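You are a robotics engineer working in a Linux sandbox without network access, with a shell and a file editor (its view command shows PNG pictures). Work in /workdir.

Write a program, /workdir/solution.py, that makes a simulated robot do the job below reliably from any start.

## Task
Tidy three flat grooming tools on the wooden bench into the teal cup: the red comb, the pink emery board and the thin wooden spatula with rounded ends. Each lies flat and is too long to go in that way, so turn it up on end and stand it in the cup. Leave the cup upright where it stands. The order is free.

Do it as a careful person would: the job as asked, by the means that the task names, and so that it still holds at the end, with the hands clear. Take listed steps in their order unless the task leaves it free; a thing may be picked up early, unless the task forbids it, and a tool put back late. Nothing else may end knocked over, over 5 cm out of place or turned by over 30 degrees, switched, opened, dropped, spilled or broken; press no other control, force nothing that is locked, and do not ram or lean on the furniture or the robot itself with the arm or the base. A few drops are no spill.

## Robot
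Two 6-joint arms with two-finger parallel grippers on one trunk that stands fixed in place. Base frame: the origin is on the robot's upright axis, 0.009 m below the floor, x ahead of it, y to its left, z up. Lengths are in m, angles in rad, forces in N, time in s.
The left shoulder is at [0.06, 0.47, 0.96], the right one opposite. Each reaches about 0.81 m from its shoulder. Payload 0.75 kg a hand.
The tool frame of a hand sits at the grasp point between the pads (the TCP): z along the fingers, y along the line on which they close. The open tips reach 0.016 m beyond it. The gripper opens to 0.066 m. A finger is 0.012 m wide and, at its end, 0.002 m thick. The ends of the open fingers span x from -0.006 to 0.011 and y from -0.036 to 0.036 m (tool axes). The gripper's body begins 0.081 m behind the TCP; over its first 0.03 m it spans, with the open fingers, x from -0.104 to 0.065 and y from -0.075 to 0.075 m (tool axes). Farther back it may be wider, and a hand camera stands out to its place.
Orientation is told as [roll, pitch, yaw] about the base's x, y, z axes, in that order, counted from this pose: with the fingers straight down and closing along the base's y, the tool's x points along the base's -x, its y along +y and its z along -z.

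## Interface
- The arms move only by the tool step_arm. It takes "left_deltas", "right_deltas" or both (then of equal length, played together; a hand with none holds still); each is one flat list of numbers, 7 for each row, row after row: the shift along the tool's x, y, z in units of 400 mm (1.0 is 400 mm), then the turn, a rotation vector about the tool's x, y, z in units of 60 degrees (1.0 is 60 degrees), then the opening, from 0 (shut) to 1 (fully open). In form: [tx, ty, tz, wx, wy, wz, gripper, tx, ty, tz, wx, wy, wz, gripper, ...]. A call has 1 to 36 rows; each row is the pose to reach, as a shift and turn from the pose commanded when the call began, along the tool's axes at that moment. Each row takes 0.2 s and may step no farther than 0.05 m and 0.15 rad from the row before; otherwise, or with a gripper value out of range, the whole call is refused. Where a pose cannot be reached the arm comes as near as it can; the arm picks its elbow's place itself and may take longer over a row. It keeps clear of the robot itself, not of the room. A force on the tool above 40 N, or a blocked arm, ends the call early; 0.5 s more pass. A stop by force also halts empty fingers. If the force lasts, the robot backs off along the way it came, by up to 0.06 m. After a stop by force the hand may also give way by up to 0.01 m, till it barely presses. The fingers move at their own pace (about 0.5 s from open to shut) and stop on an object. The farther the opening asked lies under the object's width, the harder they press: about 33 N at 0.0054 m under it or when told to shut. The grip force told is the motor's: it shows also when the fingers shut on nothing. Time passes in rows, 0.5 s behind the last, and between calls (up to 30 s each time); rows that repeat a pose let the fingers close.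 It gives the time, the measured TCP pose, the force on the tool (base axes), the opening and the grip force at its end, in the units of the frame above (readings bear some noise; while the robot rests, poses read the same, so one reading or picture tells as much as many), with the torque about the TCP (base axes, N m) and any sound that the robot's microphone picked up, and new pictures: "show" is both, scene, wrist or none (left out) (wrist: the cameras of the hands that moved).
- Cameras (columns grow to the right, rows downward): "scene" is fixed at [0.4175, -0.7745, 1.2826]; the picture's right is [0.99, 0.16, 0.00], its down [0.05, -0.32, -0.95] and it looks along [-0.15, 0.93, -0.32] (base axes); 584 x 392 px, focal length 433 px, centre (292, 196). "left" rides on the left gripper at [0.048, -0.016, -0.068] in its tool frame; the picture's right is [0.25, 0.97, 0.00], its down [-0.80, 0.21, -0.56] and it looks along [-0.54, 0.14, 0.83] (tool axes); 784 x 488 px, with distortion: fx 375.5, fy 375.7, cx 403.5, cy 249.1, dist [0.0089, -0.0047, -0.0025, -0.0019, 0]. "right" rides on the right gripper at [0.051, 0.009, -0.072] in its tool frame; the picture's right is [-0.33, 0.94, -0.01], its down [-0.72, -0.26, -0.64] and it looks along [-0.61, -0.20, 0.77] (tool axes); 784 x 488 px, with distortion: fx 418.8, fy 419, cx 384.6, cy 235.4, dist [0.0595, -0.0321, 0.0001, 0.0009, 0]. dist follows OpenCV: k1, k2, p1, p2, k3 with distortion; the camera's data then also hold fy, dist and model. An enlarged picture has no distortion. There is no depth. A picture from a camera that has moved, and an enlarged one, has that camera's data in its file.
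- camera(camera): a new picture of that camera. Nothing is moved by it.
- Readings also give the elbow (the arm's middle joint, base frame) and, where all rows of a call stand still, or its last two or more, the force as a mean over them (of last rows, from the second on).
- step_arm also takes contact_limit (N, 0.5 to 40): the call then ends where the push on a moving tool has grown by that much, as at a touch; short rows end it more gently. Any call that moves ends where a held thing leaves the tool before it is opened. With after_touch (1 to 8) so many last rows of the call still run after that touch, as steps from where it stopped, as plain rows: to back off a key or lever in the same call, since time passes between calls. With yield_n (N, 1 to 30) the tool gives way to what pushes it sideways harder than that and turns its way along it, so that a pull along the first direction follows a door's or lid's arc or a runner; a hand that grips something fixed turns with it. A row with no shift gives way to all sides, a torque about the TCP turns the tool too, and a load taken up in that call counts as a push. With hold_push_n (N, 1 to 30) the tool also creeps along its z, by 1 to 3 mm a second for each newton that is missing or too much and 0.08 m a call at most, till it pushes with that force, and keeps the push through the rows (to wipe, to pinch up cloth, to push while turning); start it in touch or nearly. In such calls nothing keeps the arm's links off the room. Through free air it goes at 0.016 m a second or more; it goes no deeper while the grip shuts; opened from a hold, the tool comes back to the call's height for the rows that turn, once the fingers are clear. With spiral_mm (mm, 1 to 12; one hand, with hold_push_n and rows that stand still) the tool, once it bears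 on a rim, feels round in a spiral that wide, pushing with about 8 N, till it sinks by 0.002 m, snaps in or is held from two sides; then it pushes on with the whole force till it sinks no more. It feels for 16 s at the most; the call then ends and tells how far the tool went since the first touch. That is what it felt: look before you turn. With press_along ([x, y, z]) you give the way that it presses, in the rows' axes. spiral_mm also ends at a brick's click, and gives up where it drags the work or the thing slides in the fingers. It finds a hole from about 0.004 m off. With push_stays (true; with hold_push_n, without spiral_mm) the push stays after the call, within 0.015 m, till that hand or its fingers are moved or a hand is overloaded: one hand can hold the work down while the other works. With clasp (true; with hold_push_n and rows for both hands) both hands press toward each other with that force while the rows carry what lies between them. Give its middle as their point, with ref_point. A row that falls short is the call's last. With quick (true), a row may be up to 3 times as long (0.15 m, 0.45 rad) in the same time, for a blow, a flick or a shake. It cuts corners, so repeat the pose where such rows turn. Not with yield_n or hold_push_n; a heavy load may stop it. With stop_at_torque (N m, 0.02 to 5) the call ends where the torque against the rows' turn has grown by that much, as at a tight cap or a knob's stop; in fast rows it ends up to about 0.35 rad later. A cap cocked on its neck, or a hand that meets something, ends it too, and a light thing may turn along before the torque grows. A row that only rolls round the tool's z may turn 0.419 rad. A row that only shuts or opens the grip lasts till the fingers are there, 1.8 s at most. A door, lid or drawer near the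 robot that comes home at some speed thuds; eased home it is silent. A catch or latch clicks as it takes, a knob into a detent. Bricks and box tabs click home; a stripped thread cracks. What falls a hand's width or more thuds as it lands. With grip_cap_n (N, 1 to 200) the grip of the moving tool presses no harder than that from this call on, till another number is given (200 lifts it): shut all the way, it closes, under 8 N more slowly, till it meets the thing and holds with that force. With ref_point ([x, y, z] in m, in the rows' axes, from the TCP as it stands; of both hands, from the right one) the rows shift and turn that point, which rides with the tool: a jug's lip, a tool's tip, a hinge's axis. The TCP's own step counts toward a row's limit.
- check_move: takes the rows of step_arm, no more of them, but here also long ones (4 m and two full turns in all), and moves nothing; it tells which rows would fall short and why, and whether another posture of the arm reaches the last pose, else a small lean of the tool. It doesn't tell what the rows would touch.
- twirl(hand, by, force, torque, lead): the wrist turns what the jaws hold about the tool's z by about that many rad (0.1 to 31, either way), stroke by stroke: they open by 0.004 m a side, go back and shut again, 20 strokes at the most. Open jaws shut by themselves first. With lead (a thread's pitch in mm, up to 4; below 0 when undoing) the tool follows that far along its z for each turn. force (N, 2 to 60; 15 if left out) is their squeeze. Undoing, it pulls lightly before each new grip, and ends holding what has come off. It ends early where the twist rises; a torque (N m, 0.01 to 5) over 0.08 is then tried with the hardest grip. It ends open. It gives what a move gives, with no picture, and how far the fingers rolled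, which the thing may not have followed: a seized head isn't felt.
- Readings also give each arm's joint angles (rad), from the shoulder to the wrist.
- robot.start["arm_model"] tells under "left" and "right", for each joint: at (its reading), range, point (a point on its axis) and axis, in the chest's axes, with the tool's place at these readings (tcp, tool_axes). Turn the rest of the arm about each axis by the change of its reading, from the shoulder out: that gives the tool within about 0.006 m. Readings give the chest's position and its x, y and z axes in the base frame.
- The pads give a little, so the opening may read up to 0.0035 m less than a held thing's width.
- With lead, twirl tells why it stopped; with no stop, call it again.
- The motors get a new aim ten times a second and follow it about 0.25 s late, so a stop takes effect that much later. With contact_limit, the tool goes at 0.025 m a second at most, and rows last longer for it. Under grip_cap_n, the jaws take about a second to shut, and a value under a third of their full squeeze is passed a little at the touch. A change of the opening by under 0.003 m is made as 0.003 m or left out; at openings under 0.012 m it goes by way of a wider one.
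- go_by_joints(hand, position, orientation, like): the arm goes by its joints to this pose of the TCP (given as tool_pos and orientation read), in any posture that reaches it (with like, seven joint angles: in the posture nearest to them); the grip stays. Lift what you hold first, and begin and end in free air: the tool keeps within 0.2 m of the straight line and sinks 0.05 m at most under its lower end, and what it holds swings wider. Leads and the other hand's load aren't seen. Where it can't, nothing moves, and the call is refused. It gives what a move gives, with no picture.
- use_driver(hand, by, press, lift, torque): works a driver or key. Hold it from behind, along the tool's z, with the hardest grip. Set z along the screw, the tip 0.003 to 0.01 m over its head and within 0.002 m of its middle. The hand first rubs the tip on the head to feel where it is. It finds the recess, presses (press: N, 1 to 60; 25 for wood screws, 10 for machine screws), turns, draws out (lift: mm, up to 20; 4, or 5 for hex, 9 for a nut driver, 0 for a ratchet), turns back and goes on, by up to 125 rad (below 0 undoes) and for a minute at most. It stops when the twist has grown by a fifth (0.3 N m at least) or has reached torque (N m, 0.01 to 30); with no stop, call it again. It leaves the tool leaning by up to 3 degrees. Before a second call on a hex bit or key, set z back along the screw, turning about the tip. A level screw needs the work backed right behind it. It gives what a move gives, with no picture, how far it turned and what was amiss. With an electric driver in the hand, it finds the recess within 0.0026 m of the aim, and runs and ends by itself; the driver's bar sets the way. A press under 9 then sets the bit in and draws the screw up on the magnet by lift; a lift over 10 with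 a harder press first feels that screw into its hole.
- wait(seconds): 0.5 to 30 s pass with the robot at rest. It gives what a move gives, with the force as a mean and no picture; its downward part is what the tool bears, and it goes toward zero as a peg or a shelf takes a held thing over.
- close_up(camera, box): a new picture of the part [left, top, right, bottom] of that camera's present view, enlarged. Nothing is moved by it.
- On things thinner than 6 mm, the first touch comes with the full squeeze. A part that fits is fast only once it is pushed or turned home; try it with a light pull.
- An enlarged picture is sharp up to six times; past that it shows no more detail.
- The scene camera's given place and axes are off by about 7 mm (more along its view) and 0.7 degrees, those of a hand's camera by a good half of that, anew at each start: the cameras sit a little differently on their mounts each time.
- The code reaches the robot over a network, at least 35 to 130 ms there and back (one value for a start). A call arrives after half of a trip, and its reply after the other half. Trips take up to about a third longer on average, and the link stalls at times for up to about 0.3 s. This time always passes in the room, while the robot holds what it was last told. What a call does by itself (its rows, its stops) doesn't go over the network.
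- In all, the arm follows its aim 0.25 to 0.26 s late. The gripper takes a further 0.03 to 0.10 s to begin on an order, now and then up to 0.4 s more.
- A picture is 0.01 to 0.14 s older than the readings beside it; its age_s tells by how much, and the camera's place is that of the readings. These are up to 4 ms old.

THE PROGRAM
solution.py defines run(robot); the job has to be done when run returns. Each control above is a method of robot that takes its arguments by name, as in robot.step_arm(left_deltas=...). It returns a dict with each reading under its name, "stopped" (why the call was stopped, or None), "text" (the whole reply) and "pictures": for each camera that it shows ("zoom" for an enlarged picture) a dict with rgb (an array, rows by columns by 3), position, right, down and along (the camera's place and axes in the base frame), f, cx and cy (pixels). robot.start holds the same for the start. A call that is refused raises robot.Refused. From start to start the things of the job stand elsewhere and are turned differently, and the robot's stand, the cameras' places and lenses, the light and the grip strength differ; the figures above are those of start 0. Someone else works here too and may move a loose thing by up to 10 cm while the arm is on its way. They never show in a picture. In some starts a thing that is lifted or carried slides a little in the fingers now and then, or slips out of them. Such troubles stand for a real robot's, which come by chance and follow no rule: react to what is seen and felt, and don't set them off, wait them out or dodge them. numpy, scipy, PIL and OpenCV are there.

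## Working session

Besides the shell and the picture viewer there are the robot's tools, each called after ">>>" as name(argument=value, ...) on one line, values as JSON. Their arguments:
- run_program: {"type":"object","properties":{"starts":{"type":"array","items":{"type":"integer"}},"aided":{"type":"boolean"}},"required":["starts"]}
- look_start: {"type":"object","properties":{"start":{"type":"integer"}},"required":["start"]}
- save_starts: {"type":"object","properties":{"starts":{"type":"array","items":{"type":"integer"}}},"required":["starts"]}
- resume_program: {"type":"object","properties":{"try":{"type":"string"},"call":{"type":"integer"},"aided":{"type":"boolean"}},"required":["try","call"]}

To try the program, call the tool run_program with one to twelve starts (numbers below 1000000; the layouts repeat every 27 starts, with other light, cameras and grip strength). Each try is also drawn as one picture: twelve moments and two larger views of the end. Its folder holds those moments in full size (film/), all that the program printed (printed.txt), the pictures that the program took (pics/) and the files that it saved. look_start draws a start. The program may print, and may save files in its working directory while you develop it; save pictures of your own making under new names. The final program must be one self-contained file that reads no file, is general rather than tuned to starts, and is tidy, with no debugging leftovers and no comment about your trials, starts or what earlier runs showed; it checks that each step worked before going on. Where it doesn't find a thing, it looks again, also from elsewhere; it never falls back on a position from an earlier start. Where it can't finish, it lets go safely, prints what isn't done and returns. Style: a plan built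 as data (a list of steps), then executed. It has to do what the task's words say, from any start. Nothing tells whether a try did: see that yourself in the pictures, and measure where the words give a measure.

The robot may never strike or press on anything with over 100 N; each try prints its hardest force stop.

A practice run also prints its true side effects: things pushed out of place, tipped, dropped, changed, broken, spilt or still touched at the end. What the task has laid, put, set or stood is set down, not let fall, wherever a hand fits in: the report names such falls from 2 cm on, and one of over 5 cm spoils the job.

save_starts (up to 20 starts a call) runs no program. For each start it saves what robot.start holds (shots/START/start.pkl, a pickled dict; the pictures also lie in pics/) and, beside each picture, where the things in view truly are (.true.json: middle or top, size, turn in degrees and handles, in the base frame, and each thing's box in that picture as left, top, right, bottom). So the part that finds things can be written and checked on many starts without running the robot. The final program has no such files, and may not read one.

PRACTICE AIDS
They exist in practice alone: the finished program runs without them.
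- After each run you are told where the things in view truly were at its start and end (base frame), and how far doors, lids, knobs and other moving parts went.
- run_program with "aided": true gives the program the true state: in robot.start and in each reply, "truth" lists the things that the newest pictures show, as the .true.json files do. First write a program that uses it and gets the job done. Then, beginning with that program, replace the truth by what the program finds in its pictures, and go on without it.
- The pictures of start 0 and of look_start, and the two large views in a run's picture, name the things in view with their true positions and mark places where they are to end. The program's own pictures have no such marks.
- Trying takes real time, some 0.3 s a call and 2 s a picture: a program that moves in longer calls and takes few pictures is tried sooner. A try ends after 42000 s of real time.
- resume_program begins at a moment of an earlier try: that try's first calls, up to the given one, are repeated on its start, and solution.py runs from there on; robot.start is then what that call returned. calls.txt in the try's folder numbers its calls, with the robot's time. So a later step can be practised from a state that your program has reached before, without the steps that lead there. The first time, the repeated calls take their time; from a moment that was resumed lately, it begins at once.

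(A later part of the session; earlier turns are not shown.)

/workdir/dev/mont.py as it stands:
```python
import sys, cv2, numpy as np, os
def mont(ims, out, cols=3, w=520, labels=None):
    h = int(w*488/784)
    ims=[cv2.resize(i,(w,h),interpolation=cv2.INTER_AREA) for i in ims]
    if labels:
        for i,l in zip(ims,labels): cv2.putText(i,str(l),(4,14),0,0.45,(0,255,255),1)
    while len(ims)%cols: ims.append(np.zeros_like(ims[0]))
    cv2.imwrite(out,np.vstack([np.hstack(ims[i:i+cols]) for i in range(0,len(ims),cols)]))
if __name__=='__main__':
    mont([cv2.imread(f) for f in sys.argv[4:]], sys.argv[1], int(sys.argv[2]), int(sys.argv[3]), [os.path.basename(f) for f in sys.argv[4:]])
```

```bash
cd /workdir && cat src/c_vision.py src/d_belief.py
```

```text
# ---------------------------------------------------------------- pictures

def ring(shape, height, inset=0.0):
    """Points round a shape's plan at one height, in its own frame."""
    points = []
    for quarter, (x, y) in enumerate([(1, 1), (-1, 1), (-1, -1), (1, -1)]):
        centre = [x * (shape.length / 2 - shape.corner), y * (shape.width / 2 - shape.corner), height]
        points += [centre + (shape.corner - inset) * heading((quarter + part) * np.pi / 2)
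                   for part in (np.arange(12) + 0.5) / 12]
    return np.array(points)


def solid(shape):
    return np.vstack([ring(shape, 0.0, CUP.corner - CUP_FOOT if shape is CUP else 0.0), ring(shape, shape.height)])


def outward(pixels):
    """Outward normals of closed convex outlines."""
    tangents = np.roll(pixels, -1, axis=-2) - np.roll(pixels, 1, axis=-2)
    normals = unit(tangents[..., ::-1] * [1, -1])
    return normals * np.sign((normals * (pixels - pixels.mean(axis=-2, keepdims=True))).sum(-1, keepdims=True))


def varied(points, changes):
    """Points under each of several changes: a shift, a turn vector and a relative growth."""
    changes = np.atleast_2d(changes)
    axes = Rotation.from_rotvec(changes[:, 3:6]).as_matrix() * (1 + changes[:, 6, None, None])
    return points @ axes.transpose(0, 2, 1) + changes[:, None, :3]


def grown(mask, size):
    return cv2.dilate(np.uint8(mask), np.ones((size, size), np.uint8)) > 0


@dataclass
class Fit:
    """Outlines fitted to a picture: the change of pose found, and where the picture bears it out."""
    change: np.ndarray
    covariance: np.ndarray
    surprise: float
    points: np.ndarray
    visible: np.ndarray
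    agreeing: np.ndarray

    @property
    def count(self):
        return self.visible.sum()

    @property
    def support(self):
        return self.agreeing.sum() / max(self.count, 1)

    def end_supports(self, shape):
        """The support at each end of a tool that is in view."""
        ends = [self.visible & (way * self.points[:, 0] > shape.length / 2 - 0.004) for way in (-1, 1)]
        return [self.agreeing[end].mean() for end in ends if end.sum() > 4]


class View:
    """An undistorted hand camera picture. Poses given to its methods are in the camera's frame."""

    def __init__(self, picture, side, gap, hand, bench):
        self.side, self.gap, self.tints = side, gap, {}
        self.focal = np.array([picture["f"], picture.get("fy", picture["f"])])
        self.centre = np.array([picture["cx"], picture["cy"]]) - 0.5
        matrix = np.vstack([np.column_stack([np.diag(self.focal), self.centre]), UP])
        rgb = np.asarray(picture["rgb"], np.float32)
        planes = cv2.undistort(np.dstack([rgb, np.ones_like(rgb[..., 0])]), matrix,
                               np.array(picture.get("dist", np.zeros(5)), float))
        self.outside = cv2.erode(planes[..., 3], np.ones((5, 5), np.uint8), borderValue=0) < 0.99
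        self.hidden = self.outside.copy()
        for finger in (-1, 1):
            self.hidden |= grown(self.region(hand.apply(finger_points(gap, finger))), 7)

        logs = np.log(cv2.GaussianBlur(planes[..., :3], (0, 0), 1.0) + 8)
        wood = self.region(bench.apply(box_points((0.30, 0.56), (-0.45, 0.45), (0, 0)))) & ~self.hidden
        colours = logs[wood if wood.sum() > 2000 else ~self.hidden][::5]
        colours = colours[colours[:, 1] > np.percentile(colours[:, 1], 80) - 0.4]
        self.colour = logs - np.median(colours, axis=0)

    def project(self, points):
        return np.clip(points[..., :2] / np.maximum(points[..., 2:], 1e-4) * self.focal + self.centre, -2e4, 2e4)

    def region(self, points):
        """The pixels that a convex body covers."""
        mask, points = np.zeros(self.outside.shape, np.uint8), points[points[:, 2] > 0.008]
        if len(points):
            cv2.fillConvexPoly(mask, cv2.convexHull(np.int32(self.project(points).round())), 1)
        return mask > 0

    def tint(self, shape):
        """How much each pixel looks like the shape rather than the bench; NaN where the fingers are."""
        if shape not in self.tints:
            tint = np.clip(self.colour @ np.float32(shape.tint), -1.5, 3.0)
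            if shape in (EMERY_BOARD, SPATULA):
                tint[grown(self.colour[..., 0] - self.colour[..., 1:].max(axis=2) > 0.33, 5)] = np.nan
            self.tints[shape] = np.where(self.hidden, np.nan, tint)
        return self.tints[shape]

    @staticmethod
    def sample(image, pixels):
        return cv2.remap(image, np.float32(pixels), None, cv2.INTER_LINEAR, borderValue=np.nan)

    def read(self, image, points):
        """An image's values where points appear; 0 outside it."""
        pixels = np.int32(self.project(points).round())
        inside = np.clip(pixels, 0, np.subtract(image.shape[::-1], 1))
        return np.where((pixels == inside).all(axis=1), image[inside[:, 1], inside[:, 0]], 0)

    def silhouette(self, corners, pose, count):
        """Points of a convex body's own frame, evenly round its outline as seen from here."""
        hull = cv2.convexHull(np.float32(self.project(pose.apply(corners))), returnPoints=False)[:, 0]
        loop = corners[np.append(hull, hull[0])]
        loop = np.linspace(loop[:-1], loop[1:], 8, axis=1).reshape(-1, 3)
        run = np.append(0, np.cumsum(np.linalg.norm(np.diff(unit(pose.apply(loop)), axis=0), axis=1)))
        stations = np.linspace(0, run[-1], count, endpoint=False)
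        return np.column_stack([np.interp(stations, run, column) for column in loop.T])

    def score(self, shape, pose, changes, margin, tint):
        """For each change of pose, the mean contrast between the shape's inside and its surroundings."""
        edge = self.silhouette(solid(shape), pose, 36)
        reach = (shape.length - shape.width) / 2
        core = np.clip(edge, [-reach, 0, shape.height / 2], [reach, 0, shape.height / 2])
        inner = edge + (core - edge) * (0.3 if shape is CUP else 0.7)
        scores = []
        for part in np.array_split(changes, len(changes) // 5000 + 1):
            pixels = self.project(pose.apply(varied(edge, part)))
            contrast = (self.sample(tint, self.project(pose.apply(varied(inner, part))))
                        - np.maximum(self.sample(tint, pixels + margin * outward(pixels)), -0.5))
            scores.append(np.nan_to_num(np.clip(contrast, -0.3, 0.8) - 0.25).mean(axis=1))
        return np.concatenate(scores)

    def bare(self):
        """The pixels that show the bench itself."""
        cast = cv2.blur(self.colour[..., ::2] - self.colour[..., 1:2], (3, 3))
        return (abs(cast).max(axis=2) < 0.075) & (abs(self.colour[..., 1] + 0.2) < 0.5) & ~self.hidden

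    def likeliest(self, shape, frame, changes):
        """The few distinct poses, among changes of a frame, that look most like the shape."""
        scores, poses = self.score(shape, frame, changes, 6, self.tint(shape)), []
        while len(poses) < 2 and scores.max() > 0.03:
            best = changes[scores.argmax()]
            poses.append(Pose.from_vector(best))
            scores[np.linalg.norm(changes[:, :3] - best[:3], axis=1) < 0.03] = 0
        return poses

    def edges(self, image, pixels, normals, reach):
        """Offset and height of the strongest outward drop along each normal; NaN where it is covered."""
        steps = np.arange(-reach - 3, reach + 4)
        profiles = self.sample(image, pixels[:, None] + steps[:, None] * normals[:, None])
        profiles = (np.roll(profiles, 1, axis=0) + profiles + np.roll(profiles, -1, axis=0)) / 3
        drops = (profiles[:, :-4] + profiles[:, 1:-3] - profiles[:, 3:-1] - profiles[:, 4:]) / 2
        covered = np.isnan(drops[:, reach + 1])
        drops = np.nan_to_num(drops)
        best = (drops[:, 1:-1] * (1 - 0.4 * (steps[3:-3] / reach) ** 2)).argmax(axis=1) + 1
        before, peak, after = (drops[np.arange(len(best)), best + shift] for shift in (-1, 0, 1))
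        nudge = np.clip((after - before) / np.maximum(2 * (2 * peak - before - after), 1e-6), -1, 1)
        return best - reach - 1 + nudge, np.where(covered, np.nan, peak)

    def rough_fit(self, shape, pose, prior, tint):
        """The best of random changes, drawn ever closer round the best so far."""
        random, root = np.random.default_rng(0), np.linalg.cholesky(prior)
        edge = ring(shape, shape.height)[::6]
        trial = self.project(pose.apply(varied(edge, random.normal(size=(50, 7)) @ root.T)))
        scatter = np.mean(np.linalg.norm(trial - self.project(pose.apply(edge)), axis=-1))
        best = np.zeros((1, 7))
        for width in (1.3, 0.5, 0.25, 0.12):
            draws = np.vstack([best, random.choice(best, 900) + width * random.normal(size=(900, 7))])
            scores = self.score(shape, pose, draws @ root.T, np.clip(0.6 * width * scatter, 4, 16), tint)
            best = draws[np.argsort(0.002 * (draws ** 2).sum(axis=1) - scores)[:15]]
        return root @ best[0]

    def fine_fit(self, outlines, pose, prior, change, reaches):
        """Pull outlines onto the picture's edges.

        outlines(pose) lists closed loops as (points, image, which points count). An eighth
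        unknown lets blur swell all of them alike.
        """
        change = np.append(change, 0.0)
        stiffness = np.eye(8) / 0.7 ** 2
        stiffness[:7, :7] = np.linalg.inv(prior)
        for reach in reaches:
            parts = []
            for points, image, counted in outlines(pose @ Pose.from_vector(change)):
                pixels = self.project(pose.apply(varied(points, change[:7] + 1e-5 * np.eye(8, 7, -1))))
                normals = outward(pixels[0])
                slopes = np.vstack([((pixels[1:] - pixels[0]) * normals).sum(axis=2) / 1e-5, np.ones(len(points))])
                found = self.edges(image, pixels[0] + change[7] * normals, normals, reach)
                parts.append([column[counted] for column in (points, slopes.T, *found)])
            points, slopes, offsets, heights = (np.concatenate(column) for column in zip(*parts))
            step = np.zeros(8)
            for _ in range(4):
                weights = (heights > 0.2) / (1 + ((offsets - slopes @ step) / (0.35 * reach)) ** 2) / 3.0 ** 2
                covariance = np.linalg.inv(stiffness + slopes.T @ (weights[:, None] * slopes))
                step = covariance @ (slopes.T @ (weights * offsets) - stiffness @ change)
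            change = change + step
        tolerance = np.clip(0.0007 * self.focal[0] / pose.apply(points)[:, 2], 2.0, 3.5)
        return Fit(change[:7], covariance[:7, :7], float(np.sqrt(change @ stiffness @ change)), points,
                   np.isfinite(heights), (heights > 0.2) & (abs(offsets - slopes @ step) < tolerance))

    def fit(self, shape, pose, prior, shown):
        """Fit a thing near a pose. shown(points) tells which points of its own frame count."""
        tint = self.tint(shape)
        shade = np.where(self.hidden, np.nan, -2 * self.colour[..., 1])

        def outlines(now):
            edge, mouth = self.silhouette(solid(shape), now, 160), ring(CUP, CUP.height, CUP_WALL)
            return [(edge, tint, shown(edge))] + [(mouth, shade, shown(mouth))] * (shape is CUP)

        close = np.linalg.norm(pose.apply(solid(shape)), axis=1).min() < 0.13
        reaches = (26, 18, 12, 8, 6, 5) if close else (10, 7, 5, 4, 4)
        return self.fine_fit(outlines, pose, prior, self.rough_fit(shape, pose, prior, tint), reaches)

    def fit_fingers(self, hand, prior):
        """Fit the outlines of the camera's own two fingers."""
        shade = np.where(self.outside, np.nan, np.clip(-2 * self.colour.max(axis=2), 0.3, 3.0))

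        def outlines(now):
            loops = [self.silhouette(finger_points(self.gap, finger, (0, 0.045)), now, 130) for finger in (-1, 1)]
            return [(loop, shade, loop[:, 2] > -0.02) for loop in loops]

        return self.fine_fit(outlines, hand, prior, np.zeros(7), (60, 45, 30, 15, 8, 5, 4))


# ---------------------------------------------------------------- what is known

class Belief:
    """A Gaussian over named blocks of numbers."""

    def __init__(self):
        self.blocks, self.mean, self.covariance = {}, np.zeros(0), np.zeros((0, 0))

    def __getitem__(self, name):
        return self.mean[self.blocks[name]]

    def copy(self):
        twin = Belief()
        twin.blocks, twin.mean, twin.covariance = dict(self.blocks), self.mean.copy(), self.covariance.copy()
        return twin

    def reset(self, name, spread, keep=0.0):
        """Forget a block, or all but the share keep of it, in favour of zero with this spread."""
        if name not in self.blocks:
            self.blocks[name] = len(self.mean) + np.arange(len(spread))
            self.mean, self.covariance = np.pad(self.mean, (0, len(spread))), np.pad(self.covariance, (0, len(spread)))
        block = self.blocks[name]
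        self.mean[block] *= keep
        self.covariance[block] *= keep
        self.covariance[:, block] *= keep
        self.loosen(name, np.sqrt(1 - keep ** 2) * np.asarray(spread))

    def loosen(self, name, spread):
        block = self.blocks[name]
        self.covariance[block, block] += np.square(spread)

    def slopes(self, function):
        """How function(), which reads this belief, changes with each of its numbers."""
        value, columns = function(), []
        for index in range(len(self.mean)):
            self.mean[index] += 1e-5
            columns.append((function() - value) / 1e-5)
            self.mean[index] -= 1e-5
        return np.column_stack(columns)

    def absorb(self, slopes, change, covariance):
        """Take in that the quantities with these slopes proved to be off by change, with this covariance."""
        prior = slopes @ self.covariance @ slopes.T
        gain = np.linalg.solve(prior, slopes @ self.covariance).T
        self.mean += gain @ change
        self.covariance -= gain @ (prior - covariance) @ gain.T
        self.covariance = (self.covariance + self.covariance.T) / 2


def spread(millimetres, degrees):
    """Standard deviations of a pose's shift and turn."""
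    return np.concatenate([np.broadcast_to(millimetres, 3) / 1000, np.broadcast_to(degrees, 3) * DEGREE])
```

```bash
cd /workdir && cat src/e_world.py
```

```text
ON_BENCH, IN_CUP = "on the bench", "in the cup"
ARM_ERRORS = {"base": spread(7, 0.5), "joints": np.array([0.7, 0.8, 1e-6, 1.0, 2.5, 2.5, 3.5]) * DEGREE,
              "play": spread(2.5, 0.6), "mount": spread([2.5, 2.5, 5.5], 0.3)}
LYING_DOUBT = spread([10, 10, 0.3], [0.2, 0.2, 5])
STANDING_DOUBT = spread([3, 5, 5], [15, 5, 5])


@dataclass
class Whereabouts:
    """Where a thing is (a side stands for that hand), and the pose there of a point so far along the thing."""
    place: str
    pose: Pose
    pivot: float = 0.0


def convincing(fit, shape, place):
    """Whether a fit is good enough to tell a thing from all else."""
    if shape is CUP:
        return fit.count * fit.support > 65 and fit.support > 0.65
    ends = sum(support > 0.65 for support in fit.end_supports(shape))
    if place == ON_BENCH:
        return fit.count > 100 and fit.support > 0.86 and ends == 2
    return fit.count > 45 and fit.support > 0.75 and ends > 0


class World:
    """The arms, and the best guess at where they and the things truly are."""

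    def __init__(self, robot):
        self.robot, self.arms = robot, {side: Arm(robot, side) for side in SIDES}
        self.belief, self.things, self.mounts, self.postures, self.bare_views = Belief(), {}, {}, {}, []
        self.belief.reset("bench", [BENCH_SPREAD])
        for shape in (CUP, *TOOLS):
            self.belief.reset((shape, "growth"), [0.02])
        for side in SIDES:
            self.calibrate(side, robot.start["pictures"][side])

    def bench(self):
        return Pose((BENCH_HEIGHT + self.belief["bench"][0]) * UP)

    def base_error(self, side):
        shoulder = Pose(self.arms[side].kinematics.shoulder)
        return shoulder @ Pose.from_vector(self.belief[side, "base"]) @ shoulder.inverse()

    def hand(self, side):
        arm = self.arms[side]
        return (self.base_error(side) @ arm.kinematics.forward(arm.joints + self.belief[side, "joints"])
                @ Pose.from_vector(self.belief[side, "play"]))

    def posture(self, side, hand):
        """The joint readings at which the hand truly has this pose, or None."""
        joints = self.arms[side].kinematics.inverse(
            self.base_error(side).inverse() @ hand @ Pose.from_vector(self.belief[side, "play"]).inverse())
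        return None if joints is None else joints - self.belief[side, "joints"]

    def reading(self, side, hand):
        """The pose reading at which the hand truly has this pose."""
        joints = self.posture(side, hand)
        if joints is None:
            raise Setback(f"a pose is out of the {side} arm's reach")
        return self.arms[side].kinematics.forward(joints)

    def mount(self, side):
        return self.mounts[side] @ Pose.from_vector(self.belief[side, "mount"])

    def camera(self, side):
        return self.hand(side) @ self.mount(side)

    def place(self, shape):
        return self.things[shape].place if shape in self.things else None

    def scale(self, shape):
        return 1 + self.belief[shape, "growth"][0]

    def pose(self, shape):
        thing = self.things[shape]
        frame = self.hand(thing.place) if thing.place in SIDES else self.bench()
        return frame @ thing.pose @ Pose.from_vector(self.belief[shape]) @ Pose([-thing.pivot, 0, 0])

    def assume(self, shape, whereabouts, doubt):
        self.things[shape] = whereabouts
        self.belief.reset(shape, doubt)

    def lose(self, shape):
        self.things.pop(shape, None)

    def view(self, side, picture):
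        return View(picture, side, self.arms[side].gap, self.mount(side).inverse(),
                    self.camera(side).inverse() @ self.bench())

    def linearised(self, pose, scale):
        """The slopes and the prior covariance of the change that a fit of pose() and scale() looks for."""
        back = pose().inverse()

        def change():
            step = back @ pose()
            return np.array([*step.place, *(step.axes - step.axes.T)[[2, 0, 1], [1, 2, 0]] / 2, scale()])

        slopes = self.belief.slopes(change)
        return slopes, slopes @ self.belief.covariance @ slopes.T

    def calibrate(self, side, picture):
        """Find how a camera sits on its hand from the fingers in its picture."""
        axes = turn(turn_vector(np.transpose([picture[axis] for axis in ("right", "down", "along")])))
        self.mounts[side] = self.arms[side].pose.inverse() @ Pose(picture["position"], axes)
        self.postures[side] = self.arms[side].joints
        for name, doubt in {**ARM_ERRORS, "growth": [1e-4]}.items():
            self.belief.reset((side, name), doubt)
        slopes, prior = self.linearised(lambda: self.mount(side).inverse(), lambda: self.scale(side))
        fit = self.view(side, picture).fit_fingers(self.mount(side).inverse(), prior)
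        if fit.support > 0.6:
            self.belief.absorb(slopes, fit.change, fit.covariance)

    def drift(self):
        """An arm's play is the less what it was, the farther the arm has moved."""
        for side, arm in self.arms.items():
            keep = np.exp(-np.linalg.norm(arm.joints - self.postures[side]) / 1.5 - 0.01)
            self.belief.reset((side, "play"), ARM_ERRORS["play"], keep)
            self.postures[side] = arm.joints

    def note_touch(self, side):
        """Take in that this hand's fingertips rest on the bench."""
        def height():
            return (self.hand(side).apply(FINGER_CORNER) - self.bench().place)[2:]

        self.drift()
        slopes = self.belief.slopes(height)
        prior = slopes @ self.belief.covariance @ slopes.T
        trust = prior / (prior + 0.001 ** 2)
        self.belief.absorb(slopes, -trust @ height(), prior * (1 - trust))

    def look(self, side, picture=None):
        """Learn from a hand camera's picture; gives the things seen in it."""
        self.drift()
        view = self.view(side, picture or self.robot.camera(camera=side)["pictures"][side])
        seen = [shape for shape in (CUP, *TOOLS) if shape in self.things and self.track(view, shape)]
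        seen += [shape for shape in (CUP, *TOOLS)
                 if shape not in seen and self.place(shape) not in SIDES and self.search(view, shape)]
        if self.hand(side).place[2] > self.bench().place[2] + 0.12:
            self.bare_views = [*self.bare_views[-15:], (view, view.bare(), self.camera(side).inverse())]
        return seen

    def behind_cup(self, eye, points):
        """Which points the cup's wall hides from an eye above them."""
        cup = self.pose(CUP).place
        shares = np.clip((cup[2] + CUP.height + 0.003 - points[:, 2]) / np.maximum(eye[2] - points[:, 2], 1e-3), 0, 1)
        radii = np.linalg.norm((np.linspace(points, points + shares[:, None] * (eye - points), 15) - cup)[..., :2], axis=2)
        return (shares > 0) & (radii.min(axis=0) < CUP.corner + 0.002) & (radii.max(axis=0) > CUP.corner - CUP_WALL)

    def depths(self, view, shape):
        """For each pixel, how far away the other tools and the other hand are; infinite where none of them is."""
        other, back = opposite(view.side), self.camera(view.side).inverse()
        bodies = [self.pose(tool).apply(blade(tool)) for tool in TOOLS if tool in self.things and tool is not shape]
        bodies += [self.hand(other).apply(part) for part in hand_parts(self.arms[other].gap)]
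        depths = np.full(view.hidden.shape, np.inf)
        for points in map(back.apply, bodies):
            if view.read(~view.outside, points).any():
                rows, columns = np.nonzero(grown(view.region(points), 9))
                closest = cKDTree(view.project(points)).query(np.column_stack([columns, rows]))[1]
                depths[rows, columns] = np.minimum(depths[rows, columns], points[closest, 2])
        return depths

    def match(self, view, shape):
        """Fit a thing near where it is believed to be; gives the fit and its slopes, or None if it is out of view."""
        camera, pose = self.camera(view.side), self.pose(shape)
        expected = camera.inverse() @ pose @ Pose(axes=np.eye(3) * self.scale(shape))
        if not view.read(~view.outside, expected.apply(solid(shape))).any():
            return None, None
        depths = self.depths(view, shape)

        def shown(points):
            clear = view.read(depths, expected.apply(points)) > expected.apply(points)[:, 2] + 0.004
            if shape is CUP:
                return clear & (points[:, 2] > 0.04)
            return clear & ~self.behind_cup(camera.place, pose.apply(points)) if CUP in self.things else clear

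        slopes, prior = self.linearised(lambda: self.camera(view.side).inverse() @ self.pose(shape),
                                        lambda: self.scale(shape))
        return view.fit(shape, expected, prior, shown), slopes

    def track(self, view, shape):
        """Follow a known thing. One that is plainly not in its place on the bench is lost."""
        lying = self.place(shape) == ON_BENCH
        self.belief.loosen(shape, spread([0.7, 0.7, 0], [0, 0, 0.3]) if lying else spread(0.3, 0.5))
        fit, slopes = self.match(view, shape)
        if fit is None or fit.count < 25:
            return False
        ends = fit.end_supports(shape) if lying and shape is not CUP else []
        if fit.support > 0.6 and fit.surprise < 5 and min(ends, default=1) > 0.35:
            self.belief.absorb(slopes, fit.change, fit.covariance)
            return True
        if lying and fit.count > 110 and fit.support < 0.3:
            self.lose(shape)
        return False

    def lying_guesses(self, view, shape):
        back = self.camera(view.side).inverse() @ self.bench()
        spots = box_points(*WORK_AREA, spacing=0.005) @ np.eye(2, 3)
        spots = spots[unit(back.inverse().place - spots)[:, 2] > 0.55]
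        spots = spots[view.read(view.tint(shape), back.apply(spots + 0.6 * shape.height * UP)) > 0.45]
        if not len(spots):
            return []
        middle = Pose(np.median(spots, axis=0))
        yaws = [0.0] if shape is CUP else np.arange(0, 180, 5) * DEGREE
        changes = np.array([(*spot, 0, 0, yaw, 0) for spot in spots[::len(spots) // 1500 + 1] - middle.place for yaw in yaws])
        return [middle @ pose for pose in view.likeliest(shape, back @ middle, changes)]

    def standing_guesses(self, view, shape):
        if shape is CUP or CUP not in self.things:
            return []
        cup, changes = self.bench().inverse() @ self.pose(CUP), []
        for sector, out, aside in itertools.product(np.arange(0, 360, 8) * DEGREE, (-0.024, -0.008, 0.008), (-0.012, 0, 0.012)):
            tip = np.array([out, aside, CUP_FLOOR])
            down = unit(tip - [rim_radius(shape), 0, CUP.height])
            face = unit(np.cross(down, [0, 1, 0]))
            pose = Pose(axes=turn(sector * UP)) @ Pose(tip, np.column_stack([down, np.cross(face, down), face]))
            changes.append([*pose.apply(-tip_of(shape)), *turn_vector(pose.axes), 0])
        frame = self.camera(view.side).inverse() @ self.pose(CUP)
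        return [cup @ pose for pose in view.likeliest(shape, frame, np.array(changes))]

    def search(self, view, shape):
        """Look for a thing anywhere on the bench or in the cup."""
        guesses = [(Whereabouts(ON_BENCH, pose), LYING_DOUBT) for pose in self.lying_guesses(view, shape)]
        guesses += [(Whereabouts(IN_CUP, pose), STANDING_DOUBT) for pose in self.standing_guesses(view, shape)]
        for whereabouts, doubt in guesses:
            before = self.belief.copy(), dict(self.things)
            self.assume(shape, whereabouts, doubt)
            fit, slopes = self.match(view, shape)
            if fit and fit.surprise < 4.5 and convincing(fit, shape, whereabouts.place):
                self.belief.absorb(slopes, fit.change, fit.covariance)
                return True
            self.belief, self.things = before
        return False

    def free(self, points):
        """Which points some picture has shown bare bench behind."""
        return np.any([view.read(bare, back.apply(points)) for view, bare, back in self.bare_views], axis=0)
```

```bash
cd /workdir && cat src/f_plan.py; cat dev/show.py; ls runs
```

```text
# ---------------------------------------------------------------- choosing poses

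END_INSET = 0.023
FINGER_ROOM = 0.024
TRAVEL_HEIGHT = 0.185
STAND_TILT = 7 * DEGREE
STAND_HEIGHTS = (TRAVEL_HEIGHT, 0.12, 0.06, CUP_FLOOR)


@dataclass(frozen=True)
class Grasp:
    """A pinch by the edges, inset from one end; the fingers lean toward the other end (way 1 or -1), the tip."""
    side: str
    way: int = 1
    lean: float = 27 * DEGREE
    inset: float = END_INSET

    def facing(self, lying):
        """A lying tool's pose with its x toward the tip."""
        return lying @ Pose(axes=np.diag([self.way, self.way, 1.0]))

    def hand_on(self, tool):
        axes = leaning(0, self.lean)
        return Pose([self.inset - tool.length / 2, 0, 0] - axes @ FINGER_CORNER, axes)


@dataclass(frozen=True)
class Stand:
    """How a tool goes into the cup.

    The hand points toward azimuth. The tool ends leaning away from the hand (way 1) or toward
    it (-1), so far aside. To spare the arm, its tip may lead by the angle stretch on the way.
    """
    azimuth: float
    way: int
    stretch: float
    aside: float = 0.0

    @property
    def sector(self):
        return self.azimuth + (self.way < 0) * np.pi

    def tool(self, tool, cup, height):
        """The tool's pose with its tip so high above the bench."""
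        tilt = self.way * STAND_TILT - self.stretch * max(height - 0.03, 0) / (TRAVEL_HEIGHT - 0.03)
        out = rim_radius(tool) - 0.003 - (CUP.height - CUP_FLOOR) * np.tan(STAND_TILT)
        hanging = Pose([self.way * out, self.aside, height], turn([0, np.pi / 2 + tilt, 0]) @ turn([np.pi, 0, 0]))
        return Pose(cup, turn(self.azimuth * UP)) @ hanging @ Pose(-tip_of(tool))


def shortfall(distance, wanted):
    return np.maximum(1 - distance / wanted, 0) ** 2


def nearest(points, others):
    return cKDTree(others).query(points)[0].min() if len(others) else np.inf


def cheapest(costs):
    """The option of least cost and that cost; None if there is no finite one."""
    best = min(costs, key=costs.get, default=None)
    return (best, costs[best]) if best is not None and np.isfinite(costs[best]) else (None, np.inf)


def nearer_side(pose):
    return "left" if pose.place[1] > 0 else "right"


def blades(world, place, but=None):
    return np.vstack([np.zeros((0, 3))] + [world.pose(tool).apply(blade(tool))
                                           for tool in TOOLS if world.place(tool) == place and tool is not but])


def wall_clearance(world, points):
    offsets = points - world.pose(CUP).place
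    return np.maximum(np.hypot(offsets[:, 0], offsets[:, 1]) - CUP.corner, offsets[:, 2] - CUP.height).min()


def path_strain(world, side, hands):
    """The worst strain along a short path of hand poses; infinite if the wrist has to flip."""
    strain, postures = world.arms[side].kinematics.strain, []
    for hand in hands:
        postures.append(world.posture(side, hand))
        if np.isinf(strain(postures[-1])):
            return np.inf
    return np.inf if abs(np.diff(postures, axis=0)).max(initial=0) > 1.2 else max(map(strain, postures))


def reachable_stands(world, tool, side, hand_on_tool):
    """The ways in which this hand can stand the tool in the cup, with their strain."""
    cup, costs = world.pose(CUP).place, {}
    radial = bearing(cup - world.arms[side].kinematics.shoulder)
    for offset, way in itertools.product(range(-90, 91, 10), (1, -1)):
        options = {}
        for stretch in (0, 15, 30):
            stand = Stand(radial + offset * DEGREE, way, stretch * DEGREE)
            hands = [stand.tool(tool, cup, height) @ hand_on_tool for height in STAND_HEIGHTS]
            if cheapest(options)[1] > stretch / 100:
                options[stand] = path_strain(world, side, hands) + stretch / 100
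        stand, cost = cheapest(options)
        points = hands[-1].apply(np.vstack(hand_parts(tool.width + FINGER_ROOM / 2)))
        clearance = min(wall_clearance(world, points), points[:, 2].min() - cup[2] - 0.02)
        if stand and clearance > 0.004:
            costs[stand] = cost + 3 * shortfall(clearance, 0.018)
    return costs


class Insertions:
    """All the stands open to one tool, with the space that it and the fingers take in each."""

    def __init__(self, world, tool, side, hand_on_tool):
        costs = {replace(stand, aside=aside): cost + 30 * abs(aside)
                 for stand, cost in reachable_stands(world, tool, side, hand_on_tool).items()
                 for aside in (0.0, -0.006, 0.006)}
        self.stands, self.costs = list(costs), np.array(list(costs.values()))
        cup, points = world.pose(CUP).place, blade(tool)
        fingers = hand_on_tool.apply(np.vstack(hand_parts(tool.width + FINGER_ROOM / 2)[:2]))
        poses = [[stand.tool(tool, cup, height) for height in np.linspace(CUP_FLOOR, 0.16, 12)] for stand in costs]
        self.resting = [way[0].apply(points) for way in poses]
        self.fingers = [way[0].apply(fingers) for way in poses]
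        end = points[points[:, 0] == points[:, 0].max()]
        self.swept = [np.vstack([way[0].apply(points[::3]), *(pose.apply(end) for pose in way)]) for way in poses]

    def jostle(self, standing):
        """For each stand, how badly it gets in the way of points of tools that stand in the cup."""
        tree = cKDTree(standing)
        return sum(weight * shortfall(tree.query(points, distance_upper_bound=wanted)[0].min(axis=1), wanted)
                   for points, weight, wanted in ((self.swept, 3, 0.012), (self.fingers, 6, 0.022)))


def choose_stand(world, tool, side, hand_on_tool, failures):
    """The stand that keeps best clear of the tools in the cup and leaves most room for those to come."""
    turns = [Insertions(world, tool, side, hand_on_tool)]
    if not turns[0].stands:
        raise Setback("the hand cannot stand it in the cup")
    turns[0].costs += [sum(abs(wrapped(stand.sector - failed.sector)) < 0.4 for failed in failures)
                       for stand in turns[0].stands]
    for other in TOOLS:
        if other is not tool and world.place(other) == ON_BENCH:
            grasp = Grasp(nearer_side(world.pose(other)))
            later = Insertions(world, other, grasp.side, grasp.hand_on(other))
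            turns += [later] if later.stands else []
    picks, total = np.ix_(*(range(len(options.stands)) for options in turns)), 0
    for index, options in enumerate(turns):
        total = total + (options.costs + options.jostle(blades(world, IN_CUP)))[picks[index]]
        for earlier, pick in zip(turns[:index], picks):
            total = total + np.array([options.jostle(points) for points in earlier.resting])[pick, picks[index]]
    return turns[0].stands[np.unravel_index(total.argmin(), total.shape)[0]]


def raised(world, side, hand, load=FINGER_CORNER):
    """The hand with it and a point of its load at travel height, tipped outward as far as the arm needs."""
    axis, costs = np.cross(heading(bearing(hand.place - world.arms[side].kinematics.shoulder)), UP), {}
    for angle in np.arange(0, 70, 10) * DEGREE:
        if cheapest(costs)[1] > angle:
            tipped = Pose(hand.place, turn(angle * axis) @ hand.axes)
            lowest = tipped.apply([FINGER_CORNER, load])[:, 2].min() - world.bench().place[2]
            option = tipped.shifted(max(TRAVEL_HEIGHT - lowest, 0) * UP)
            costs[option] = path_strain(world, side, [option]) + angle
    return min(costs, key=costs.get)


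def grasp_path(world, tool, grasp, lying):
    """Hand poses from the pinch up to travel height."""
    pinch = grasp.facing(lying) @ grasp.hand_on(tool)
    low = pinch.shifted(0.025 * UP)
    high = raised(world, grasp.side, low, grasp.hand_on(tool).inverse().apply(tip_of(tool)))
    return [pinch, *(low.toward(high, share) for share in (0.0, 0.25, 0.55, 1.0))]


def cup_clearance(world, tool, path):
    """How near the open hand comes to the cup and what stands in it."""
    points = np.vstack(hand_parts(tool.width + FINGER_ROOM))
    points = np.vstack([hand.apply(points) for hand in path[:-1]])
    return min(wall_clearance(world, points), nearest(points, blades(world, IN_CUP)))


def grasp_cost(world, tool, grasp, lying):
    """What speaks against a grasp: strain, an odd lean, the cup nearby, anything but bare bench under the hand."""
    if np.isinf(path_strain(world, grasp.side, [grasp.facing(lying) @ grasp.hand_on(tool)])):
        return np.inf
    path = grasp_path(world, tool, grasp, lying)
    strain, clearance = path_strain(world, grasp.side, path), cup_clearance(world, tool, path)
    if np.isinf(strain) or clearance < 0.008:
        return np.inf
    bench, clutter = world.bench().place[2], 0.0
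    for part in hand_parts(tool.width + FINGER_ROOM)[:4]:
        points = path[0].apply(part)
        points[:, 2] = np.clip(points[:, 2] - 0.012, bench, bench + 0.06)
        clutter += 1 - world.free(points).mean()
    oddness = ((grasp.lean - Grasp.lean) / 0.35) ** 2 + 0.1 * (grasp.side != nearer_side(lying))
    return strain + oddness + 3 * shortfall(clearance, 0.04) + 3 * clutter


def end_grasps(world, tool, leans):
    """The grasps by an end from which the tool can be stood in the cup."""
    return [Grasp(side, way, lean * DEGREE) for side, lean in itertools.product(SIDES, leans)
            if reachable_stands(world, tool, side, Grasp(side, lean=lean * DEGREE).hand_on(tool)) for way in (1, -1)]


def choose_grasp(world, tool, grasps, failures):
    """The best of these grasps and its cost; those like a failed one cost more."""
    lying = world.pose(tool)
    return cheapest({grasp: grasp_cost(world, tool, grasp, lying) + 0.5 * sum(
        hand.gap_to(grasp.facing(lying) @ grasp.hand_on(tool))[1] < 0.3 for hand in failures) for grasp in grasps})


def choose_spot(world, tool, grasp):
    """A pose on the bare bench to which a grasp can bring a tool, and from which it can be taken by an end."""
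    lying, takes, costs = world.pose(tool), end_grasps(world, tool, [27]), {}
    others = np.vstack([blades(world, ON_BENCH, tool), world.pose(CUP).apply(ring(CUP, 0.0))])
    front = min(world.pose(shape).place[0] for shape in (CUP, *TOOLS) if world.place(shape) == ON_BENCH)
    patch = blade(replace(tool, length=tool.length + 0.04, width=tool.width + 0.05, height=0.0))[::3]
    for (x, y), spin in itertools.product(box_points((-0.2, 0.2), (-0.3, 0.3), spacing=0.051), range(-90, 91, 30)):
        spot = Pose(lying.place + [x, y, 0], turn(spin * DEGREE * UP) @ lying.axes)
        effort, points = 4 * np.hypot(x, y) + abs(spin) / 300, spot.apply(patch)
        vacated = (abs(lying.inverse().apply(points)) < [tool.length / 2 + 0.01, tool.width / 2 + 0.01, 1]).all(axis=1)
        if effort < cheapest(costs)[1] and points[:, 0].min() > front - 0.04 and \
                (world.free(points) | vacated).mean() > 0.98 and nearest(points, others) > 0.015:
            costs[spot] = effort + grasp_cost(world, tool, grasp, spot)
            if np.isfinite(costs[spot]):
                costs[spot] += min((grasp_cost(world, tool, take, spot) for take in takes), default=np.inf)
    return cheapest(costs)[0]


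def arm_points(world, side, hand):
    """The hand and its forearm."""
    return np.vstack([hand.apply(np.vstack(hand_parts(FULL_GAP))),
                      world.arms[side].kinematics.forearm(world.posture(side, hand))])


def gaze(world, side, spot, offset, lean):
    """A hand pose from which the camera has a spot of the bench in plain view, turned by offset round that spot."""
    yaw = bearing(spot - world.arms[side].kinematics.shoulder) + offset
    return Pose(spot - (0.07 + 0.38 * lean) * heading(yaw) + 0.29 * UP, leaning(yaw, lean))


def gaze_strain(world, side, hand):
    return path_strain(world, side, [hand]) if hand.place[0] > 0.2 else np.inf


def watch_poses(world, side, other_hands):
    """Poses from which a hand's camera sees the cup while the other hand has these poses, best first."""
    others = np.vstack([arm_points(world, opposite(side), hand) for hand in other_hands])
    azimuth, options = bearing(other_hands[-1].axes[:, 2]), []
    for offset, lean in itertools.product(range(-60, 61, 15), (22, 30, 38)):
        hand = gaze(world, side, world.pose(CUP).place, offset * DEGREE, lean * DEGREE)
        strain = gaze_strain(world, side, hand)
        clearance = nearest(arm_points(world, side, hand), others) if np.isfinite(strain) else 0
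        if clearance > 0.05:
            slant = abs(np.cos(bearing(hand.axes[:, 2]) - azimuth))
            options.append((strain + 6 * shortfall(clearance, 0.12) + 3 * (slant - 0.7) ** 2 + lean / 30, hand))
    return [hand for _, hand in sorted(options, key=lambda option: option[0])]


def rest_pose(side):
    return Pose([0.27, 0.28 * SIDES[side], 1.2], leaning(-0.6 * SIDES[side], 5 * DEGREE))


def lookouts(world):
    """Hand poses from which the cameras between them see all the work area, each part from several sides."""
    spots = (0.42, 0.0), (0.45, 0.2), (0.30, 0.05), (0.55, 0.08), (0.32, 0.28), (0.52, 0.35)
    for offset, (x, y), (side, sign) in itertools.product((0.0, 0.8), spots, SIDES.items()):
        spot = world.bench().apply([x, y * sign, 0])
        for lean in (0, 10, 20, 30):
            hand = gaze(world, side, spot, offset * sign, lean * DEGREE)
            if gaze_strain(world, side, hand) < 0.5:
                yield side, hand
                break
import sys,pickle,glob,cv2,numpy as np
sys.path.insert(0,'/workdir/dev')
from mont import mont
run=glob.glob('/workdir/runs/%03d_*'%int(sys.argv[1]))[0]
log=pickle.load(open(run+'/log.pkl','rb')); fits=pickle.load(open(run+'/fits.pkl','rb'))
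files=sorted(glob.glob(run+'/pics/*.png')); keys=[(i,s) for i,l in enumerate(log) for s in sorted(l[2]['pictures'])]; assert len(keys)==len(files),(len(keys),len(files)); files=dict(zip(keys,files))
cols=int(sys.argv[2]); ims=[]; labs=[]
ix=[]
for a in sys.argv[3:]:
    if '-' in a: lo,hi=map(int,a.split('-')); ix+=[i for i in range(lo,min(hi+1,len(log))) if log[i][2]['pictures']]
    else: ix.append(int(a))
for i in ix:
    for side,c in log[i][2]['pictures'].items():
        if side=='scene': continue
        im=cv2.imread(files[i,side])
        im=cv2.undistort(im,np.array([[c['f'],0,c['cx']],[0,c['fy'],c['cy']],[0,0,1]]),np.array(c['dist'],float))
        for P,V,A,mode,name,sup in fits.get((i,side),[]):
            if mode=='s' and sup<0.7: continue
            for p,v,a in zip(P,V,A): cv2.circle(im,np.int32(np.round(p*4)),5 if v else 3,(0,255,0) if a else (0,0,255) if v else (255,128,0),-1,cv2.LINE_AA,2)
        ims.append(im); labs.append('%d%s'%(i,side[0]))
mont(ims,'/workdir/pics/a.png',cols,min(784,1500//cols),labs)
002_start0
003_start3
004_start2
005_start2
006_start2
007_start0
007_start3
007_start4
007_start7
008_start0
008_start12
008_start3
008_start4
008_start7
```

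```bash
cd /workdir && sed -i "s|^run=glob.glob.*|a=sys.argv[1].split('.'); run=glob.glob('/workdir/runs/%03d_start%s'%(int(a[0]),a[1] if len(a)>1 else '*'))[0]|" dev/show.py && cat runs/008_start0/dbg.txt | cut -c1-220 | head -150
```

```text
0   look l ['cu', 'co'] ?cu n84 s0.98 u0.7 | ?co n160 s1.00 u1.6 
0   look r ['cu', 'em', 'sp'] ?em n160 s1.00 u0.5 | ?sp n160 s0.98 u0.7 
0 CLEAR_HANDS None t 0
5   look l ['cu', 'co']  
6   look r ['co', 'em', 'sp']  
6 LOCATE comb t 9.2
6 CHOOSE comb t 9.2
6   grasp None  left lean 27 inset 0.023 cost 0.09 at [51.5 17.1 86.3]
6 APPROACH comb t 9.2
9   look l ['co', 'em'] co n71 s1.00 u1.3 
11   look l ['co'] co n124 s1.00 u0.9 
13   look l ['co'] co n160 s0.99 u0.5 
14 PINCH comb t 21.2
19   feel True [-0.4 -1.6 -2.2 -0.2 -0.1] Fz [ 5.4  5.   6.6  8.1 12.2]
20   look l ['co'] co n160 s0.98 u0.9 
20   touch at 1.861001547790453 bench 0.8641856112611996
20   at [-55.3  -0.3   0.9] rot [ 0.4 -0.2 -0.1] q [ 0.7  0.3  0.   1.8 -0.2  0.6  0.4]
21   gap 0.0318
21 LIFT comb t 28.0
23   look l ['co'] co^ n108 s0.96 u1.1  Eco[-1.2  0.1  0.5] t1/0
23    in hand [-0.3 -0.2 -1.3  1.5 -1.  -0.9] tip [197.2  98.8  33.5] F [ 0.1 -1.1 -9.1]
24 CARRY comb t 32.2
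28   look r ['cu', 'co', 'em', 'sp'] co^ n148 s1.00 u1.8  Eco[-1.7 -2.1  2.3] t82/98
28   stand az -104 way -1 stretch 0 aside 0.000 q [0.6 0.3 0.  1.2 1.2 1.3 1.9] watch yaw 43
28 LOWER comb t 41.3
29   look l ['cu', 'co'] cu n72 s0.75 u1.1 | co^ n108 s0.96 u0.8  Eco[-1.5 -1.9  1.6] t82/98
30   look r ['cu', 'co', 'em', 'sp'] co^ n147 s1.00 u1.3  Eco[-0.6 -1.6  1.6] t83/98
30    in hand [-0.8  0.  -0.8 -0.4 -0.6 -0.7] tip [ -0.    8.5 187.1] F [0.7 0.1 5.5]
34   look l ['cu', 'co'] cu n62 s0.73 u0.7 | co^ n108 s0.96 u0.6  Eco[-0.3 -2.1 -0.6] t83/97
35   look r ['cu', 'co', 'em', 'sp'] co^ n147 s1.00 u1.7  Eco[-0.3 -1.3  0.4] t83/97
35    in hand [-1.   0.  -0.7 -0.2 -0.6 -0.8] tip [  3.7   9.5 184.8] F [11.6 -6.2  5.1]
37   look r ['cu', 'co', 'em', 'sp'] co^ n144 s1.00 u1.5  Eco[-0.8 -0.9  2.2] t82/97
37    in hand [-2.3  0.  -0.8 -0.9  0.1 -0.6] tip [ -0.    7.2 117.7] F [ 2.1 -1.2  5.9]
40   look r ['cu', 'co', 'em', 'sp'] co^ n145 s1.00 u1.3  Eco[-0.9 -1.3  2.4] t83/97
40    in hand [-2.2 -0.1 -1.  -1.6  0.  -0.4] tip [ 2.8  8.5 86.8] F [2.  0.5 5.4]
51   feel True [-2.6 -1.4 -1.1 -2.4 -2.9 -2.5 -0.7  0. ] Fz [4.7 5.3 4.8 4.6 4.9 5.2 5.2 7.4]
52   look r ['cu', 'co', 'em', 'sp'] co^ n88 s1.00 u0.4  Eco[-1.2 -0.8  2.8] t83/97
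52    in hand [-2.5 -0.1 -0.9 -2.  -0.1 -0.4] tip [4.6 9.9 9.1] F [1.8 0.3 7.4]
52 RELEASE comb t 65.4
53   gap 0.0448
55 CONFIRM comb t 70.3
56   look r ['cu', 'co', 'em', 'sp'] co* n104 s0.90 u0.6  Eco[-1.1 -0.8  2.8] t83/97
59   look l ['cu', 'co', 'em', 'sp'] co* n83 s0.98 u0.9  Eco[-1.1 -0.3  2.2] t82/97
59 LOCATE emery board t 77.7
59 CHOOSE emery board t 77.7
59   grasp None  right lean 27 inset 0.023 cost 0.25 at [ 49.1 -16.4  86.5]
59 APPROACH emery board t 77.7
62   look r ['cu', 'co']  
62   lose emery board
62 ### PRINT approach emery board: the emery board is not to be seen
63 LOCATE emery board t 88.8
66   look l ['cu', 'co', 'em'] ?em n160 s1.00 u0.4 
66 CHOOSE emery board t 95.0
66   grasp None  right lean 35 inset 0.023 cost 0.35 at [ 49.2 -16.6  86.6]
66 APPROACH emery board t 95.0
69   look r ['cu', 'co']  
69   lose emery board
69 ### PRINT approach emery board: the emery board is not to be seen
70 LOCATE emery board t 104.4
73   look l ['cu', 'co', 'em'] ?em n160 s1.00 u0.4 
73 CHOOSE emery board t 110.7
73   grasp None  right lean 35 inset 0.023 cost 0.33 at [ 49.1 -16.6  86.6]
73 APPROACH emery board t 110.7
76   look r ['cu', 'co']  
76   lose emery board
76 ### PRINT approach emery board: the emery board is not to be seen
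77 LOCATE emery board t 119.9
80   look l ['cu', 'co', 'em'] ?em n160 s1.00 u0.6 
80 CHOOSE emery board t 126.2
80   grasp None  right lean 27 inset 0.023 cost 0.39 at [ 49.1 -16.7  86.6]
80 APPROACH emery board t 126.2
83   look r ['cu', 'co']  
83   lose emery board
83 ### PRINT approach emery board: the emery board is not to be seen
84 LOCATE emery board t 135.4
87   look l ['cu', 'co', 'em'] ?em n160 s1.00 u0.6 
87 CHOOSE emery board t 141.6
87   grasp None  right lean 27 inset 0.023 cost 0.39 at [ 49.1 -16.7  86.6]
87 APPROACH emery board t 141.6
90   look r ['cu', 'co']  
90   lose emery board
90 ### PRINT approach emery board: the emery board is not to be seen
91 LOCATE emery board t 151.4
94   look l ['cu', 'co', 'em'] ?em n160 s1.00 u0.6 
94 CHOOSE emery board t 157.6
94   grasp None  right lean 35 inset 0.023 cost 0.46 at [ 49.1 -16.8  86.6]
94 APPROACH emery board t 157.6
97   look r ['cu', 'co']  
97   lose emery board
97 ### PRINT approach emery board: the emery board is not to be seen
98 LOCATE spatula t 167.1
98 CHOOSE spatula t 167.1
98   grasp None  right lean 27 inset 0.023 cost 0.00 at [ 35.8 -21.3  86.6]
98 APPROACH spatula t 167.1
100   look r ['cu', 'sp'] sp n51 s1.00 u0.8 
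103   look r ['sp'] sp n90 s0.91 u1.5 
105   look r ['sp'] sp n122 s0.91 u1.1 
106 PINCH spatula t 179.4
112   feel True [-2.2 -2.1 -2.1 -1.7 -0.1 -0.2] Fz [ 6.6  5.9  5.4  6.5  8.3 13. ]
113   look r ['sp'] sp n160 s0.97 u1.7 
113   touch at 0.10716110380382116 bench 0.8668803138105198
113   at [-52.3  -0.6   0.1] rot [ 0.1 -0.3 -0.5] q [ 0.5  0.6  0.   1.3  0.2  1.6 -2.7]
114   gap 0.0168
114 LIFT spatula t 187.1
116   look r ['sp'] sp^ n108 s0.89 u0.7  Esp[ 1.   0.1 -0.3] t0/0
116    in hand [ 1.1 -0.  -0.7 -0.3 -0.1  0.4] tip [-106.2 -240.5   31.7] F [-1.  -0.1 -9.5]
117 CARRY spatula t 191.7
120   look l ['cu', 'co', 'sp', 'em'] sp^ n144 s0.95 u1.6 | ?em n160 s1.00 u0.5  Esp[ 1.  -3.2  0.7] t84/97
120   stand az 27 way -1 stretch 0 aside 0.000 q [ 1.3  0.1  0.   1.5 -1.1  0.9 -1.9] watch yaw -98
120 LOWER spatula t 199.8
121   look r ['cu', 'co', 'sp'] sp^ n81 s0.96 u1.7  Esp[ 2.2  1.2 -0.3] t83/97
122   look l ['cu', 'co', 'em', 'sp'] sp^ n144 s0.97 u2.0[0.8 1. ]  Esp[0.8 0.2 2. ] t83/97
122    in hand [ 3.1  0.2 -0.1  2.5  0.2  0.1] tip [-13.7  -5.8 185.1] F [ 6.3 20.1  5. ]
125   look r ['cu', 'co', 'sp'] sp^ n84 s0.98 u0.7  Esp[2.4 0.6 2.6] t82/97
126   look l ['cu', 'co', 'em', 'sp'] sp^ n144 s0.94 u1.7[0.8 1. ]  Esp[1.2 0.1 3.2] t83/97
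126    in hand [ 3.1  0.2 -0.3  3.3  0.4 -0.1] tip [-12.   -4.2 186.5] F [ 4.8 19.1  6.5]
128   look l ['cu', 'co', 'em', 'sp'] sp^ n123 s0.98 u1.3  Esp[ 0.6 -0.1  3. ] t83/97
128    in hand [ 1.5  0.2 -0.3  4.1  0.4 -0.1] tip [-11.1  -5.8 117.4] F [-0.5  2.6  6.3]
132   look l ['cu', 'co', 'em', 'sp'] sp^ n111 s0.96 u1.1  Esp[ 1.2 -0.   3.4] t84/97
132    in hand [ 1.6  0.3 -0.5  4.8 -0.2 -0.1] tip [-13.7  -6.3  85.7] F [-0.1  2.1  5.7]
143   feel True [-2.9 -1.1 -1.7 -2.  -1.5 -2.1 -2.8 -0.2 -0.2] Fz [5.3 5.7 6.3 6.3 6.2 6.4 5.8 6.4 7.9]
144   look l ['cu', 'co', 'em', 'sp'] sp^ n49 s0.82 u0.5  Esp[-1.2  0.8  1.5] t84/98
144    in hand [ 2.   0.3 -0.4  4.9 -1.5 -0.1] tip [-12.   -6.2   5.8] F [1.4 2.6 7.9]
144 RELEASE spatula t 223.5
145   gap 0.0296
147 CONFIRM spatula t 229.4
148   look l ['cu', 'co', 'em', 'sp'] sp* n74 s1.00 u0.8  Esp[-2.1  0.6  2.1] t82/101
151   look r ['cu', 'co', 'em', 'sp'] sp* n27 s1.00 u0.3  Esp[-2.   0.1  1.6] t82/101
151 CLEAR_HANDS None t 238.5
154   look l []  
155   look r ['em']  
155 ### PRINT Not in the cup: emery board.
155 END t 245.0 cpu 30.955132273999997 pics 48
```

```bash
cd /workdir && python3 dev/show.py 8.0 2 62 69 9 100
```

```text
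(no output)
```

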